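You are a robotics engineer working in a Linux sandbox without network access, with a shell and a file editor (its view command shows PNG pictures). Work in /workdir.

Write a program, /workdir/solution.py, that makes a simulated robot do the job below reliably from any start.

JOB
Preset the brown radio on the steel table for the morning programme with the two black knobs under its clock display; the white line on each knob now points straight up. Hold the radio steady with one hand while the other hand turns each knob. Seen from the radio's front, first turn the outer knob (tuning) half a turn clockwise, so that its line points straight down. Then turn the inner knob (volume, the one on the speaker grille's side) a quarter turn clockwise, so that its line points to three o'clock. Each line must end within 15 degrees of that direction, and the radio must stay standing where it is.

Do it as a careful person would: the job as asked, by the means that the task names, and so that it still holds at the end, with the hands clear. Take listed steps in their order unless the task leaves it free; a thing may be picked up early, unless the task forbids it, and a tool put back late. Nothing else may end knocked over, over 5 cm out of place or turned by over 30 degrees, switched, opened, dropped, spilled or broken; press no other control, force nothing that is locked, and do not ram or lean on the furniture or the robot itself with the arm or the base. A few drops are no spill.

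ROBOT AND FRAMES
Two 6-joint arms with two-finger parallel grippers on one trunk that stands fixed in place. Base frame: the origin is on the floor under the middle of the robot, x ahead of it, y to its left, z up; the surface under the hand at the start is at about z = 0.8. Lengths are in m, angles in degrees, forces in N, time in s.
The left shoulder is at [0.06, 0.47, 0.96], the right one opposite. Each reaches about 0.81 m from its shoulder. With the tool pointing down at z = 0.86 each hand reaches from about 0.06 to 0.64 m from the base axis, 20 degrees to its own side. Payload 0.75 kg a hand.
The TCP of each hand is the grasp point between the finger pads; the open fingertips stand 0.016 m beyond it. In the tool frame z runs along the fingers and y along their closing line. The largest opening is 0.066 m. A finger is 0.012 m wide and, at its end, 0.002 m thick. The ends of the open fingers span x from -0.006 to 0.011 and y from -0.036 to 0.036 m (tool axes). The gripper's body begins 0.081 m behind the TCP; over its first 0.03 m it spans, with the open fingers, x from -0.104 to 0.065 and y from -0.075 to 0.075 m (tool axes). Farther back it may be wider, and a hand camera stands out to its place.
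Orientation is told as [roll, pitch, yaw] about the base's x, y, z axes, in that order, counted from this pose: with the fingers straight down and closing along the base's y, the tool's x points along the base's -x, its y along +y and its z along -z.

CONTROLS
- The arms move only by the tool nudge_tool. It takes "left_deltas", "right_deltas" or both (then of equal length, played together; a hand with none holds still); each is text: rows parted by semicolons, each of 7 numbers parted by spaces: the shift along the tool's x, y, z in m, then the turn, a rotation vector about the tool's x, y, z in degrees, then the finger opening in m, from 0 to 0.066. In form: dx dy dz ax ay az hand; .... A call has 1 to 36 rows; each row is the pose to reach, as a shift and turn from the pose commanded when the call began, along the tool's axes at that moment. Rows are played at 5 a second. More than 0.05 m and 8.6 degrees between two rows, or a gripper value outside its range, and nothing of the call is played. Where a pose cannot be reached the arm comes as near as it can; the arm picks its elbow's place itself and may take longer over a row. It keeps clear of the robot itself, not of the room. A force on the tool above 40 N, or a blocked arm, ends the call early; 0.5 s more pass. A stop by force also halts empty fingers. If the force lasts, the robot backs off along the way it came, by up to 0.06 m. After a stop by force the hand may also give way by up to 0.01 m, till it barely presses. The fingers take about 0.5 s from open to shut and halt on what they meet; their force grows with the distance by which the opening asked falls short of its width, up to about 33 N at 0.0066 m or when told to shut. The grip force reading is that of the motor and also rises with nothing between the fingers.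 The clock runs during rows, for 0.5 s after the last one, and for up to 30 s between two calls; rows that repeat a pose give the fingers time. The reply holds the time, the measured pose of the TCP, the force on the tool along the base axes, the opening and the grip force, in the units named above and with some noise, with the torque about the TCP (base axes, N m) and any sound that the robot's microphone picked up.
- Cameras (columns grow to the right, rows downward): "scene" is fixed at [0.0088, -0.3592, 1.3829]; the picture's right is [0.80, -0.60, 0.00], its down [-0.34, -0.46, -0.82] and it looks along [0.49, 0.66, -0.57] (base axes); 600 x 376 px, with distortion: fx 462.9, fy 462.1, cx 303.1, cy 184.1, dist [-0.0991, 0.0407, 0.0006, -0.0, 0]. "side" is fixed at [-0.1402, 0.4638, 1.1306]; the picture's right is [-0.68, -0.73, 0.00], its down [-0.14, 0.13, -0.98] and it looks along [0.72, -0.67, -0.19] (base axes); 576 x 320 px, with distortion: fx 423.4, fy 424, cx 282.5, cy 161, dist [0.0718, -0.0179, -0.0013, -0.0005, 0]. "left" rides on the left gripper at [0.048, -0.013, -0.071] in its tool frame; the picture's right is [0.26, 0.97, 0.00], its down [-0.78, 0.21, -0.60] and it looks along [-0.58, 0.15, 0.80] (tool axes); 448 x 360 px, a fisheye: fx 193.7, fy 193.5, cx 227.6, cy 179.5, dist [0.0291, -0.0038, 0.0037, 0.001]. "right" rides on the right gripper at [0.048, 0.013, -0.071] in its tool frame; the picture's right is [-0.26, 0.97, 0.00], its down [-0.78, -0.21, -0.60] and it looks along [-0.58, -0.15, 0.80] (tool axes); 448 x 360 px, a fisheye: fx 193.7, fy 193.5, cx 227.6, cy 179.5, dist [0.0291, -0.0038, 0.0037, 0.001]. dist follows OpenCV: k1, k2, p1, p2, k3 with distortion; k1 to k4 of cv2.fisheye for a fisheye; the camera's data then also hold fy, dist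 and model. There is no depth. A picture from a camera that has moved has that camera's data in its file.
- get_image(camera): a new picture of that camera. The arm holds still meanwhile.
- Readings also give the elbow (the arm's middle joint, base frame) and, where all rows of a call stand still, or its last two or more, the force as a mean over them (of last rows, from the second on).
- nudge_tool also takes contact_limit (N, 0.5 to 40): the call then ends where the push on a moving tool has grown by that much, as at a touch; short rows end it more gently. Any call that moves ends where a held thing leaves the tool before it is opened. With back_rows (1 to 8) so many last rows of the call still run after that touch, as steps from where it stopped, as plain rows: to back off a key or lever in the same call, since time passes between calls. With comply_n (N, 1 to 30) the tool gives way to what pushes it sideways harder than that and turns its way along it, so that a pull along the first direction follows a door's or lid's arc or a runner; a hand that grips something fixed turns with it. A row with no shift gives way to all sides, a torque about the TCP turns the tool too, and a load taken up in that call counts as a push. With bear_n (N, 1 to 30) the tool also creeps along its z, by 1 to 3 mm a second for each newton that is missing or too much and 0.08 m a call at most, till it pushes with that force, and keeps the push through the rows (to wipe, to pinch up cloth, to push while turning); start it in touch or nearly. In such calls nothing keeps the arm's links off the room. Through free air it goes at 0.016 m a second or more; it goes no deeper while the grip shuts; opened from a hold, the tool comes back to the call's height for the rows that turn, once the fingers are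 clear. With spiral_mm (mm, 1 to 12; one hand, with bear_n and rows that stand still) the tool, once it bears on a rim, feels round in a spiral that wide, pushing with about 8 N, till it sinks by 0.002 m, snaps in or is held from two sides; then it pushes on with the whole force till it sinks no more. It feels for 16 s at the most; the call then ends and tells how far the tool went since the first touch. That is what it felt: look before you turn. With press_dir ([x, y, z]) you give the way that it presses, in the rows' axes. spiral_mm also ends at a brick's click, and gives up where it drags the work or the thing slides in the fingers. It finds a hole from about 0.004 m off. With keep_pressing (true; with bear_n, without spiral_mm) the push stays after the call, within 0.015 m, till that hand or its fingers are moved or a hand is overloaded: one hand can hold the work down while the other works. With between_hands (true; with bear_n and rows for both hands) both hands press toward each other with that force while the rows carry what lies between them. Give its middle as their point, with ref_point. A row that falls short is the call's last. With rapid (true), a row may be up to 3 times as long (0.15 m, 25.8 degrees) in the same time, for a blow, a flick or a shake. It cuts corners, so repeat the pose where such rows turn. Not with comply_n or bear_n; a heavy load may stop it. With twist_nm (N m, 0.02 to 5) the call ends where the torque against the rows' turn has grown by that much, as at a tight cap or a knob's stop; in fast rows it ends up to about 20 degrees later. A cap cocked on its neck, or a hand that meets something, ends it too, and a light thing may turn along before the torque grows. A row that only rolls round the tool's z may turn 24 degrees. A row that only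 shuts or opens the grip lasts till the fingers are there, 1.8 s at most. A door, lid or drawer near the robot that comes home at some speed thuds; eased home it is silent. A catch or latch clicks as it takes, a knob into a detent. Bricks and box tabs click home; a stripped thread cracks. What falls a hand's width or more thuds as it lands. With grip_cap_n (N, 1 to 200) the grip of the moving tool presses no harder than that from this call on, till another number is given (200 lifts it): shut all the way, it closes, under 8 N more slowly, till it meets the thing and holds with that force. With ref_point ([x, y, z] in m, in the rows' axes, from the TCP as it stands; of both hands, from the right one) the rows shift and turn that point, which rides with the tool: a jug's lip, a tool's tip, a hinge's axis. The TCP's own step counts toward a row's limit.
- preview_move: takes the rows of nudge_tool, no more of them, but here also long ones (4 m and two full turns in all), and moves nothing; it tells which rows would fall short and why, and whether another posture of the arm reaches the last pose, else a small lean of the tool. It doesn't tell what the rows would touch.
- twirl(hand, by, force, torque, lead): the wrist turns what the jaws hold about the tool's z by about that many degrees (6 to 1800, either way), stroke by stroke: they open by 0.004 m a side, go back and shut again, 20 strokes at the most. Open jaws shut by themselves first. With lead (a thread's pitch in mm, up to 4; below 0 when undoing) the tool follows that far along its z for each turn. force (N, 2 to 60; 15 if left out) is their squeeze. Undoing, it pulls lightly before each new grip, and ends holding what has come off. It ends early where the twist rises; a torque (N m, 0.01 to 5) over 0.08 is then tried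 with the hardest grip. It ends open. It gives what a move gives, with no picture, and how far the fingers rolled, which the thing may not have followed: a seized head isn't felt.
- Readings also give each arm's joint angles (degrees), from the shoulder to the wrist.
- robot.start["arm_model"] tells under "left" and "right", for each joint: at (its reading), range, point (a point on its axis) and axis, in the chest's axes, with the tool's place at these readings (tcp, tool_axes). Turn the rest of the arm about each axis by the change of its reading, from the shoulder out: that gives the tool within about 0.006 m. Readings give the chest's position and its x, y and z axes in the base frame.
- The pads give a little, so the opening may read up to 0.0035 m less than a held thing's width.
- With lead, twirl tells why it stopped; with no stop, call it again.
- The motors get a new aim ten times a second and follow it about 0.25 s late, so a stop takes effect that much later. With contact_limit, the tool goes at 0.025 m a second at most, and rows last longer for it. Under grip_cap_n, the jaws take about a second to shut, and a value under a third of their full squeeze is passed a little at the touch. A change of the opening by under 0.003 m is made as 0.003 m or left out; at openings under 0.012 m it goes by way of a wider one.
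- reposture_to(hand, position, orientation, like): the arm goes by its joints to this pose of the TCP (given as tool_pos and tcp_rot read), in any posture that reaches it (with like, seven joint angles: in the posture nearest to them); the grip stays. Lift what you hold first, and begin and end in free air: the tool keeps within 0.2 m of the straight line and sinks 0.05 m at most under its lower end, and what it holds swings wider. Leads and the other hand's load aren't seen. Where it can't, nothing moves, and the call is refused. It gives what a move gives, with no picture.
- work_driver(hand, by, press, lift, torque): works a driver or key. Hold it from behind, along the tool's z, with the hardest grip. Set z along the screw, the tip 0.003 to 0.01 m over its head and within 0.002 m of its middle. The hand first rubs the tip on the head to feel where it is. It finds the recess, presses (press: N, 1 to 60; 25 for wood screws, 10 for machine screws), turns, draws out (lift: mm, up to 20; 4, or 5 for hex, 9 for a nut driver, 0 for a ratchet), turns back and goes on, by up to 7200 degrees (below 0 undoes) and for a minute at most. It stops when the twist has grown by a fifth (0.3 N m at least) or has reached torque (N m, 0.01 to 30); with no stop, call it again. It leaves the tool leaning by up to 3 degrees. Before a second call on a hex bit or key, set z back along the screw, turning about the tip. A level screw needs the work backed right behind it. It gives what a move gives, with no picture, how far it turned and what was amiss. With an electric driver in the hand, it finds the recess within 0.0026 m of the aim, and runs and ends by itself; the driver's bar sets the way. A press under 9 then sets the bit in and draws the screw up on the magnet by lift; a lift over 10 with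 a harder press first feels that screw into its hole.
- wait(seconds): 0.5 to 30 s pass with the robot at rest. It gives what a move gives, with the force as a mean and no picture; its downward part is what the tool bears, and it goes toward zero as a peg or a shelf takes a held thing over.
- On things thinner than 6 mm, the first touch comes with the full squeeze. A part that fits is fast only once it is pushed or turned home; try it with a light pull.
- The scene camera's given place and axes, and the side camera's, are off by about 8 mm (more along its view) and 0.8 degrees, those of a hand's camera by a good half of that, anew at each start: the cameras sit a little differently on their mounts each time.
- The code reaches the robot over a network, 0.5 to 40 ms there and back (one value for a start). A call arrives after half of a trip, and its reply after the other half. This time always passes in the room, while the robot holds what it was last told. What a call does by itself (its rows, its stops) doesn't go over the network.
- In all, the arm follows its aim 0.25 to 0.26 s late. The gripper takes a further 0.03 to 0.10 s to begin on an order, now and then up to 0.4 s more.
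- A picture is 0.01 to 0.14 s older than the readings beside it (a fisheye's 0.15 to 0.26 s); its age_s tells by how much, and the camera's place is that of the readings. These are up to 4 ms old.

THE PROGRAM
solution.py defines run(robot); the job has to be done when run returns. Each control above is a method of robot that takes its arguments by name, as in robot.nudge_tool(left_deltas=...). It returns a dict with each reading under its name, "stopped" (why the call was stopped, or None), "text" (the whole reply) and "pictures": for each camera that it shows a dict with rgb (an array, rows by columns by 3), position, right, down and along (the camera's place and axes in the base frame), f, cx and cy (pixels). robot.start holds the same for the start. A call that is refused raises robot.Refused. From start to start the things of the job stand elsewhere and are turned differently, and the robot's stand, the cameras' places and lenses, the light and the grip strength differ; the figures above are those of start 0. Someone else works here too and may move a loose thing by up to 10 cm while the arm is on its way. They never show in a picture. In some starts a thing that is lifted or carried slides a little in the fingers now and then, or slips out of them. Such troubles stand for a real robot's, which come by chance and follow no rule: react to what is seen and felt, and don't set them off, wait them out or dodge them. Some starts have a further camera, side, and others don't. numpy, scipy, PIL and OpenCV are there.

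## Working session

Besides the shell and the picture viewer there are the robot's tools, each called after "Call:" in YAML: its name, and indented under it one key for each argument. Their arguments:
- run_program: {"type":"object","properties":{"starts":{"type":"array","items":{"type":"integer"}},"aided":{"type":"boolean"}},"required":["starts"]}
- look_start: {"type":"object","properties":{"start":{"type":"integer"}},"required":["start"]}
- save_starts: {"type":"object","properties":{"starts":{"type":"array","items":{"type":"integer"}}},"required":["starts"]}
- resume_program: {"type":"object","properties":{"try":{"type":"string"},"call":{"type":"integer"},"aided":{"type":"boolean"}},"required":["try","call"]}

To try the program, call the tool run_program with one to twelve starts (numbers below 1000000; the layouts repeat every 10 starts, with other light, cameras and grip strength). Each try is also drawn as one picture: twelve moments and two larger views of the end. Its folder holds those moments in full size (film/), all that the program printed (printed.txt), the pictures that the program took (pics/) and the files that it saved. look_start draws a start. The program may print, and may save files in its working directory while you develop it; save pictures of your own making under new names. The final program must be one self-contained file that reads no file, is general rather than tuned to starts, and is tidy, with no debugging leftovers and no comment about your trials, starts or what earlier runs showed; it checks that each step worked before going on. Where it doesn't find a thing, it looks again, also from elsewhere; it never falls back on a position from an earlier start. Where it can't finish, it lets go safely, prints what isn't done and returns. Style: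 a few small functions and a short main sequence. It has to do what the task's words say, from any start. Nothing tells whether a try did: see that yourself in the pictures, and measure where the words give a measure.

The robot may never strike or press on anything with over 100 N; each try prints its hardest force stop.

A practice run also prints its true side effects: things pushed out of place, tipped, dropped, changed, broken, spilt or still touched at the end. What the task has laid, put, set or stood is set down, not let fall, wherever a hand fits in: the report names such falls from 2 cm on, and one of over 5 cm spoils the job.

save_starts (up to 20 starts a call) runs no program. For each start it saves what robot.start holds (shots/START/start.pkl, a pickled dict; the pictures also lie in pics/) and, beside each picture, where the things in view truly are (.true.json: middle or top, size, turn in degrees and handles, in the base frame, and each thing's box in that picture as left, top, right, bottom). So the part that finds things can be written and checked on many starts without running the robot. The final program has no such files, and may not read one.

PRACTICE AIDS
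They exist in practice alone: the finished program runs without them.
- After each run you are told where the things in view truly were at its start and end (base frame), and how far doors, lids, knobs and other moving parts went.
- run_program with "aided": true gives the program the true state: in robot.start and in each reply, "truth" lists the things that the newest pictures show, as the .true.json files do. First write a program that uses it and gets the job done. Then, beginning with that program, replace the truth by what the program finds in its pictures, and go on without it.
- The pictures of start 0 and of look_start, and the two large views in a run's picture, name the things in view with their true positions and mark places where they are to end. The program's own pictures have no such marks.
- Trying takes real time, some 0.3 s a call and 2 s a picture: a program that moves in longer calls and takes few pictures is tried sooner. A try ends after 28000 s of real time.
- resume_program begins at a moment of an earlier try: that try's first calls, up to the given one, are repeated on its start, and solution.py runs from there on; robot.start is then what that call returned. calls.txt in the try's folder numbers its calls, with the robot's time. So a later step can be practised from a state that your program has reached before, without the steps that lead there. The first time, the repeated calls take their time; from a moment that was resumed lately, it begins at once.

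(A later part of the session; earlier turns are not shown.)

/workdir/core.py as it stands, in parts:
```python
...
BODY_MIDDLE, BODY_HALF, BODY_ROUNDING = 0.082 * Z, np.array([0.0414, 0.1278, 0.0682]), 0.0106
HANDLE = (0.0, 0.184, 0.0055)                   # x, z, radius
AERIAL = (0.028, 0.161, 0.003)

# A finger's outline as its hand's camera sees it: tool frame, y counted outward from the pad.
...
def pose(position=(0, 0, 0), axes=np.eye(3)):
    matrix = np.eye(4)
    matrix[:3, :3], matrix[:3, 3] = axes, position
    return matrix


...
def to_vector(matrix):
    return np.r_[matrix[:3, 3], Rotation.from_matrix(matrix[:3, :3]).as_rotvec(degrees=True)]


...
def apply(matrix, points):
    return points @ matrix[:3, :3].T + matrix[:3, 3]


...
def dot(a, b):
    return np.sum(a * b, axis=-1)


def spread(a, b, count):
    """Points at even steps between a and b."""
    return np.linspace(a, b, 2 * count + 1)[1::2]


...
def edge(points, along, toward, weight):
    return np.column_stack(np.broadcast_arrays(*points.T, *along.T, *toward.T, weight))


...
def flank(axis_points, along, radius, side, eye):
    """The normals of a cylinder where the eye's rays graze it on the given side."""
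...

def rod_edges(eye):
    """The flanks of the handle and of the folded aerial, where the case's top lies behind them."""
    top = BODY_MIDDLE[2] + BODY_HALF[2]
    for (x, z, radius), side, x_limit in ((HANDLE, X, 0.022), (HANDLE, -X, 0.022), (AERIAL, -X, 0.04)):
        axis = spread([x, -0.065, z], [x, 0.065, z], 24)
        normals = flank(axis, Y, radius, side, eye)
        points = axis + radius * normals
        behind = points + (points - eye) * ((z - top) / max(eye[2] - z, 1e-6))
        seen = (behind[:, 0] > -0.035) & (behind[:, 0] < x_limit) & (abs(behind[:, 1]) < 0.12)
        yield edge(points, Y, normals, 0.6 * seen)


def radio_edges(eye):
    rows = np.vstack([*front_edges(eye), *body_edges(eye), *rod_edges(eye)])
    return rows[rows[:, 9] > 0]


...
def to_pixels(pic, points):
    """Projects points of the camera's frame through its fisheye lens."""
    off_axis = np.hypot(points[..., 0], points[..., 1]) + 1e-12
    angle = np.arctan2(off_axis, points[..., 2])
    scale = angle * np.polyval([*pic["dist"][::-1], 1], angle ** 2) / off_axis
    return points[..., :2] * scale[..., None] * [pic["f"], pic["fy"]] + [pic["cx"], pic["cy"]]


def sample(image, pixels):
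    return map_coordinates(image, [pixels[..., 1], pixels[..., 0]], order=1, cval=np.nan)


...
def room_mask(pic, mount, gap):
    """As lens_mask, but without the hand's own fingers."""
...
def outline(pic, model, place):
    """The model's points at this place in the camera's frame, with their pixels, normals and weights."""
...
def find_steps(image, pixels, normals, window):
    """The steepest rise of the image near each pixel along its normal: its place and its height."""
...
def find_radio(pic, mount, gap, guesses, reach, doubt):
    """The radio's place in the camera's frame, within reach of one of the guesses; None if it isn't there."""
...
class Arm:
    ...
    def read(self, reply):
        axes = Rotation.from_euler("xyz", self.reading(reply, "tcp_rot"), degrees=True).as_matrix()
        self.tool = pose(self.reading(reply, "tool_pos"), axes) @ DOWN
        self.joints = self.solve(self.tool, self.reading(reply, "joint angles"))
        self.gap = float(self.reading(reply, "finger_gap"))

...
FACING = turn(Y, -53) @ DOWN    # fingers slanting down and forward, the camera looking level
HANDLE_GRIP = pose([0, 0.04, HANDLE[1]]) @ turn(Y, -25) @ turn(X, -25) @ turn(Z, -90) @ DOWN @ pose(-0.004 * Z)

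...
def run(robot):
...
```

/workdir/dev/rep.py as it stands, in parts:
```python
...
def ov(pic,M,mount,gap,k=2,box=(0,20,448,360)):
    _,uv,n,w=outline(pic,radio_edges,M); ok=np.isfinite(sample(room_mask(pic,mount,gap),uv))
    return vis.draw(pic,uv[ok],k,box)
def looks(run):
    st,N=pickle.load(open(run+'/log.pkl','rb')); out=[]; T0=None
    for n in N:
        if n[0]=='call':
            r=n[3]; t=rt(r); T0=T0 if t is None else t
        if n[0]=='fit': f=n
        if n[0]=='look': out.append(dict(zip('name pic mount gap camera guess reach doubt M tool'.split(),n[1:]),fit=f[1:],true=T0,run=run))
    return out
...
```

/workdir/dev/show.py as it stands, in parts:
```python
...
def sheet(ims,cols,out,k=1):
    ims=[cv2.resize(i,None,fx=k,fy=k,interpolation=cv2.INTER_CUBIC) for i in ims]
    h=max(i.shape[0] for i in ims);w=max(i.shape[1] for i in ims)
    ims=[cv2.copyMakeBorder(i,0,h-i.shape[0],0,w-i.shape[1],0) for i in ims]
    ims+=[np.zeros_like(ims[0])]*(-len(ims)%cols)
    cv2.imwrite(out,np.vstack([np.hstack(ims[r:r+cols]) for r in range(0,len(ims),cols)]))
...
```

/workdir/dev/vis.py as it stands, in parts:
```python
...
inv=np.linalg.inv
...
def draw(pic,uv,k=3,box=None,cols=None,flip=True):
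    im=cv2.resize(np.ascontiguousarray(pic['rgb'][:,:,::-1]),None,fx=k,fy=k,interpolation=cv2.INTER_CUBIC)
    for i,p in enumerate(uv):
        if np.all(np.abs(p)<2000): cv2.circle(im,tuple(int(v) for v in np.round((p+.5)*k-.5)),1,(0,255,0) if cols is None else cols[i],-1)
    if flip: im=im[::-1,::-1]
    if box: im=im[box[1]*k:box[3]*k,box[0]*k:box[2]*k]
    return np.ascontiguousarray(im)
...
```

```bash
cd /workdir; cat > dev/t4.py <<'E'
import sys; sys.path.insert(0,'dev'); sys.path.insert(0,'.')
from rep import *
ims=[]
for run,idx in(('runs/006_start20',(3,4,7,9)),('runs/006_start27',(3,4,6,7))):
    L=looks(run); E=L[4]['camera']@L[4]['M']
    for i in idx:
        d=L[i]; M=inv(d['camera'])@E if i>4 else d['M']
        _,uv,n,w=outline(d['pic'],radio_edges,M)
        ex=np.vstack([spread([0,-.068,.184],[0,.068,.184],12),spread([.028,-.07,.161],[.028,.12,.161],12)]); 
        ims.append(vis.draw(d['pic'],np.vstack([uv,to_pixels(d['pic'],apply(M,ex))]),3,(70,150,290,360),[(0,255,0)]*len(uv)+[(0,0,255)]*24))
vis.sheet(ims,4,'v/a.png',0.75)
E
python3 dev/t4.py
```

```text
(no output)
```

View /workdir/v/a.png

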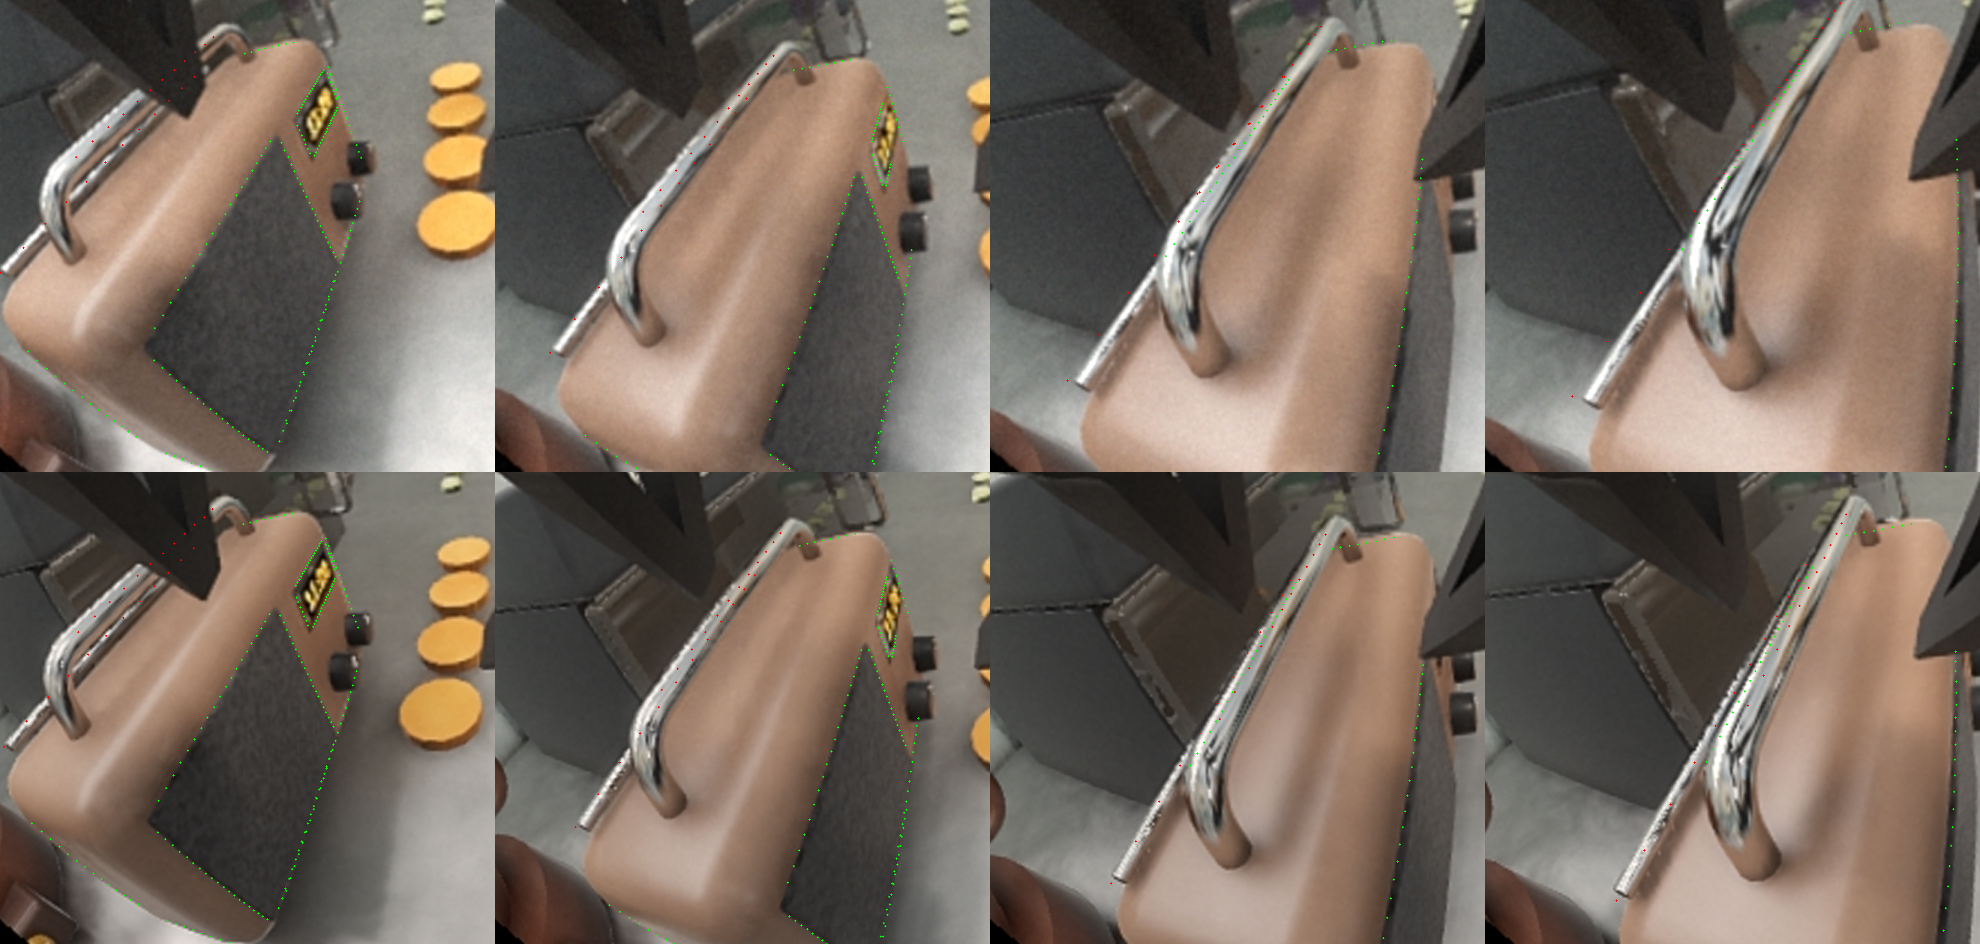

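```bash
cd /workdir; python3 - <<'E'
s=open('core.py').read()
a=s.index("def rod_edges("); b=s.index("def radio_edges(")
s=s[:a]+'''def handle_edges(eye):
    """The handle's front flank, where the case's top lies behind it."""
    axis = spread(HANDLE - 0.065 * Y, HANDLE + 0.065 * Y, 24)
    normals = flank(axis, Y, HANDLE_RADIUS, -X, eye)
    points = axis + HANDLE_RADIUS * normals
    drop = points[:, 2:] - BODY_MIDDLE[2] - BODY_HALF[2]
    behind = points + (points - eye) * drop / np.maximum(eye[2] - points[:, 2:], 1e-6)
    yield edge(points, Y, normals, 0.6 * ((abs(behind[:, 0]) < 0.022) & (abs(behind[:, 1]) < 0.12)))


'''+s[b:]
s=s.replace("*rod_edges(eye)","*handle_edges(eye)")
s=s.replace('''HANDLE = (0.0, 0.184, 0.0055)                   # x, z, radius
AERIAL = (0.028, 0.161, 0.003)
''','''HANDLE, HANDLE_RADIUS = 0.184 * Z, 0.0055
''').replace("pose([0, 0.04, HANDLE[1]])","pose(HANDLE + 0.04 * Y)")
open('core.py','w').write(s)
E
cat > dev/t4.py <<'E'
import sys; sys.path.insert(0,'dev'); sys.path.insert(0,'.')
from rep import *
import core
def note(*a): global F; F=a
core.note=note
ims=[]
for core.HANDLE_RADIUS in (.0045,.0055,.0065):
  print(core.HANDLE_RADIUS)
  for run in('runs/006_start20','runs/006_start27'):
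    L=[d for d in looks(run) if d['name']=='left']; E=L[0]['camera']@L[0]['M']
    for d in L[1:-2]:
        find_radio(d['pic'],d['mount'],d['gap'],[inv(d['camera'])@E],.008,.7); M=F[1]; E=d['camera']@M; P=pose(.184*Z+.04*Y)
        v=to_vector(inv(d['true']@P)@E@P); print('  ',run[-2:],'%3d %.2f'%F[2:],v[:3]*1e3,v[3:],'tcp',(inv(E)@d['tool'])[:3,3]*1e3)
        if core.HANDLE_RADIUS==.0055: ims.append(ov(d['pic'],M,d['mount'],d['gap'],3,(70,150,290,360)))
vis.sheet(ims,5,'v/a.png',0.6)
E
python3 dev/t4.py
```

```text
0.0045
   20 104 0.53 [-1.6 -7.3  5.9] [ 1.4 -1.4 -1.2] tcp [-130.1   84.7  207.4]
   20  59 0.48 [-0.7 -4.8  7.1] [ 1.9 -1.4 -0.9] tcp [-81.7  69.0 221.2]
   20  23 0.82 [ 1.4 -4.4  6.5] [ 2.0 -1.4 -0.9] tcp [-53.2  60.8 228.2]
   20  21 0.79 [ 0.4 -4.2  5.7] [ 2.1 -1.4 -1.0] tcp [-47.4  60.4 223.5]
   20  20 0.81 [-0.3 -4.2  5.5] [ 2.1 -1.5 -1.0] tcp [-42.7  61.0 210.0]
   20  18 0.78 [ 0.3 -4.1  5.2] [ 2.1 -1.4 -1.1] tcp [-27.5  55.9 206.5]
   20  17 0.78 [-0.4 -4.1  5.0] [ 2.2 -1.4 -1.1] tcp [-25.9  55.5 200.7]
   20  26 0.79 [-2.7 -4.1  1.8] [ 1.4 -1.8 -1.2] tcp [ -8.0  53.1 194.9]
   27 114 0.58 [ 1.3 -0.1 -5.9] [ 2.5  0.7 -1.1] tcp [-131.3   81.6  206.0]
   27  64 0.50 [ 1.9  1.0 -4.2] [ 2.8  1.2 -1.1] tcp [-82.9  70.1 222.8]
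   27  22 0.87 [ 2.5  0.6 -3.3] [ 2.7  1.1 -1.2] tcp [-51.3  62.7 224.7]
   27  22 0.83 [ 1.8  0.0 -2.3] [ 2.7  1.1 -1.3] tcp [-47.2  59.4 222.3]
   27  33 0.72 [ 3.0 -1.8 -8.3] [ 1.7  0.4 -1.7] tcp [-29.8  55.9 217.5]
   27  27 0.80 [ 1.3 -3.1 -3.7] [ 1.8  0.4 -1.7] tcp [ -6.3  52.0 199.2]
0.0055
   20 104 0.53 [-1.6 -7.3  5.9] [ 1.4 -1.4 -1.2] tcp [-130.1   84.7  207.4]
   20  59 0.48 [-0.7 -4.8  7.1] [ 1.9 -1.4 -0.9] tcp [-81.7  69.0 221.2]
   20  23 0.82 [ 1.4 -4.4  6.5] [ 2.0 -1.4 -0.9] tcp [-53.2  60.8 228.2]
   20  21 0.79 [ 0.4 -4.2  5.7] [ 2.1 -1.4 -1.0] tcp [-47.4  60.4 223.5]
   20  20 0.81 [-0.3 -4.2  5.5] [ 2.1 -1.5 -1.0] tcp [-42.7  61.0 210.0]
   20  34 0.76 [ 0.5 -5.2  1.1] [ 1.3 -1.9 -1.3] tcp [-27.4  56.6 211.0]
   20  18 0.75 [-0.3 -5.4  1.6] [ 1.2 -1.9 -1.3] tcp [-25.8  56.4 204.5]
   20  27 0.82 [-2.4 -5.2  3.1] [ 1.6 -1.8 -1.0] tcp [ -8.2  54.2 193.6]
   27 114 0.58 [ 1.3 -0.1 -5.9] [ 2.5  0.7 -1.1] tcp [-131.3   81.6  206.0]
   27  64 0.50 [ 1.9  1.0 -4.2] [ 2.8  1.2 -1.1] tcp [-82.9  70.1 222.8]
   27  22 0.87 [ 2.5  0.6 -3.3] [ 2.7  1.1 -1.2] tcp [-51.3  62.7 224.7]
   27  22 0.83 [ 1.8  0.0 -2.3] [ 2.7  1.1 -1.3] tcp [-47.2  59.4 222.3]
   27  35 0.77 [ 2.9 -1.7 -6.5] [ 1.8  0.6 -1.7] tcp [-29.7  55.8 215.6]
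   27  28 0.81 [ 1.7 -2.5 -2.3] [ 2.0  0.6 -1.7] tcp [ -6.7  51.3 197.7]
0.0065
   20 104 0.53 [-1.6 -7.3  5.9] [ 1.4 -1.4 -1.2] tcp [-130.1   84.7  207.4]
   20  59 0.48 [-0.7 -4.8  7.1] [ 1.9 -1.4 -0.9] tcp [-81.7  69.0 221.2]
   20  23 0.82 [ 1.4 -4.4  6.5] [ 2.0 -1.4 -0.9] tcp [-53.2  60.8 228.2]
   20  21 0.79 [ 0.4 -4.2  5.7] [ 2.1 -1.4 -1.0] tcp [-47.4  60.4 223.5]
   20  20 0.81 [-0.3 -4.2  5.5] [ 2.1 -1.5 -1.0] tcp [-42.7  61.0 210.0]
   20  34 0.79 [ 0.5 -4.4  2.7] [ 1.5 -1.6 -1.2] tcp [-27.5  55.9 209.3]
   20  36 0.84 [-0.3 -4.5  2.7] [ 1.5 -1.7 -1.2] tcp [-25.9  55.7 203.3]
   20  26 0.77 [-2.1 -4.1  4.4] [ 1.9 -1.5 -0.9] tcp [ -8.6  53.1 192.2]
   27 114 0.58 [ 1.3 -0.1 -5.9] [ 2.5  0.7 -1.1] tcp [-131.3   81.6  206.0]
   27  64 0.50 [ 1.9  1.0 -4.2] [ 2.8  1.2 -1.1] tcp [-82.9  70.1 222.8]
   27  41 0.87 [ 2.9  0.2 -5.4] [ 2.2  1.0 -1.4] tcp [-51.7  62.7 227.2]
   27  42 0.87 [ 2.2 -1.2 -5.0] [ 2.0  0.8 -1.5] tcp [-47.5  60.2 225.5]
   27  40 0.86 [ 2.8 -2.1 -4.7] [ 2.0  0.7 -1.6] tcp [-29.7  56.3 213.7]
   27  27 0.80 [ 2.0 -2.5 -0.8] [ 2.4  0.8 -1.5] tcp [ -7.0  51.4 196.2]
```

View /workdir/v/a.png

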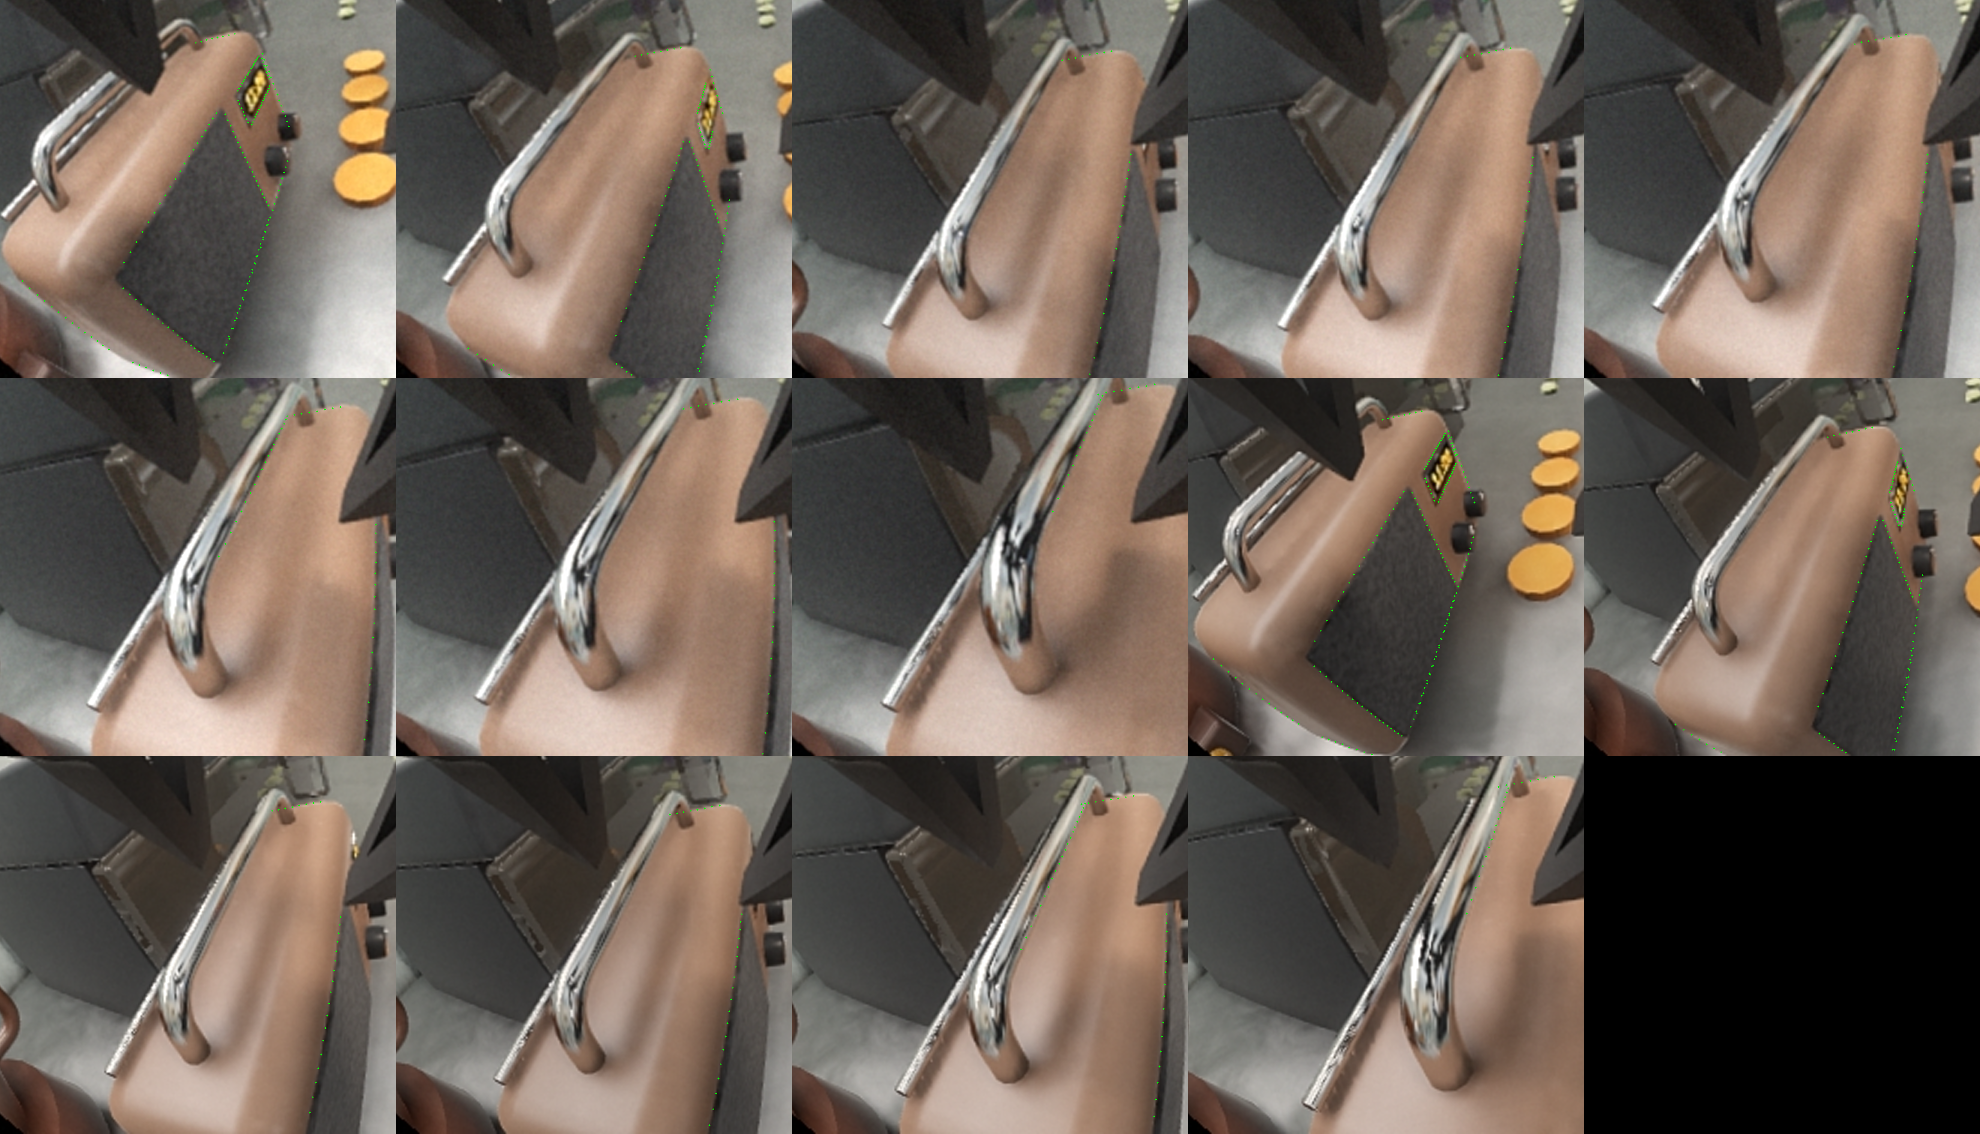

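```bash
cd /workdir; sed -i 's/HANDLE, HANDLE_RADIUS = 0.184 \* Z, 0.0055/HANDLE, HANDLE_RADIUS = 0.184 * Z, 0.007/; s/(abs(behind\[:, 0\]) < 0.022)/(abs(behind[:, 0]) < 0.025)/' core.py; python3 dev/rep.py runs/006_start20 -v | grep -n "move l" | tail -5; cat > dev/t5.py <<'E'
import sys; sys.path.insert(0,'dev'); sys.path.insert(0,'.')
from rep import *
def ov2(d,M=None,k=2):
    M=d['fit'][0] if M is None else M; pic=d['pic']; mask=room_mask(pic,d['mount'],d['gap'])
    r,g,b=cv2.split(cv2.GaussianBlur(pic["rgb"].astype(np.float32), (0, 0), 0.7)); red=(r-(g+b)/2)*mask
    _,uv,n,w=outline(pic,radio_edges,M); ok=np.isfinite(sample(mask,uv)); q,h=find_steps(red,uv,n,2); e=abs(dot(q-uv,n))
    cols=[(0,0,255) if hh<4 else (0,255,0) if ee<.6 else (0,255,255) for hh,ee in zip(h[ok],e[ok])]
    p=dict(pic); p['rgb']=np.uint8(255*(pic['rgb']/255)**.7); p['rgb'][np.isnan(mask),2]=120
    return vis.draw(p,uv[ok],k,(0,20,448,360),cols)
if __name__=='__main__':
    L=looks(sys.argv[1]); vis.sheet([ov2(L[int(i)]) for i in sys.argv[2:]],2,'v/a.png',1)
E
python3 dev/t5.py runs/006_start20 24 44 46 25
```

```text
28:   move l t=33 [3.7 0.0 8.3] dq [-0.2 -0.5 -0.4 -0.0 -0.4  0.1] F [ 8.6 -4.1 21.3] gap 0.0412 0.0  
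29:   move l t=34 [3.2 0.1 8.2] dq [-0.1 -0.6 -0.3 -0.3 -0.4  0.6] F [ 4.4  2.3 17.8] gap 0.04 0.1  
31:   move l t=36 [-4.7 -0.6 -6.8] dq [ 0.3  0.2  0.6  0.4  0.2 -0.2] F [ 2.0  1.5 15.9] gap 0.0071 31.1  
154:   move l t=140 [ 5.0 -1.0  8.4] dq [-0.1 -0.3 -0.7 -0.5 -0.5 -1.5] F [12.8 -7.0 21.5] gap 0.0396 0.2  
155:   move l t=142 [ -5.5  -2.2 -22.7] dq [ 0.6  2.1  0.2 -0.1  1.8  1.3] F [ 11.3 -10.5   0.9] gap 0.0421 0.0  
```

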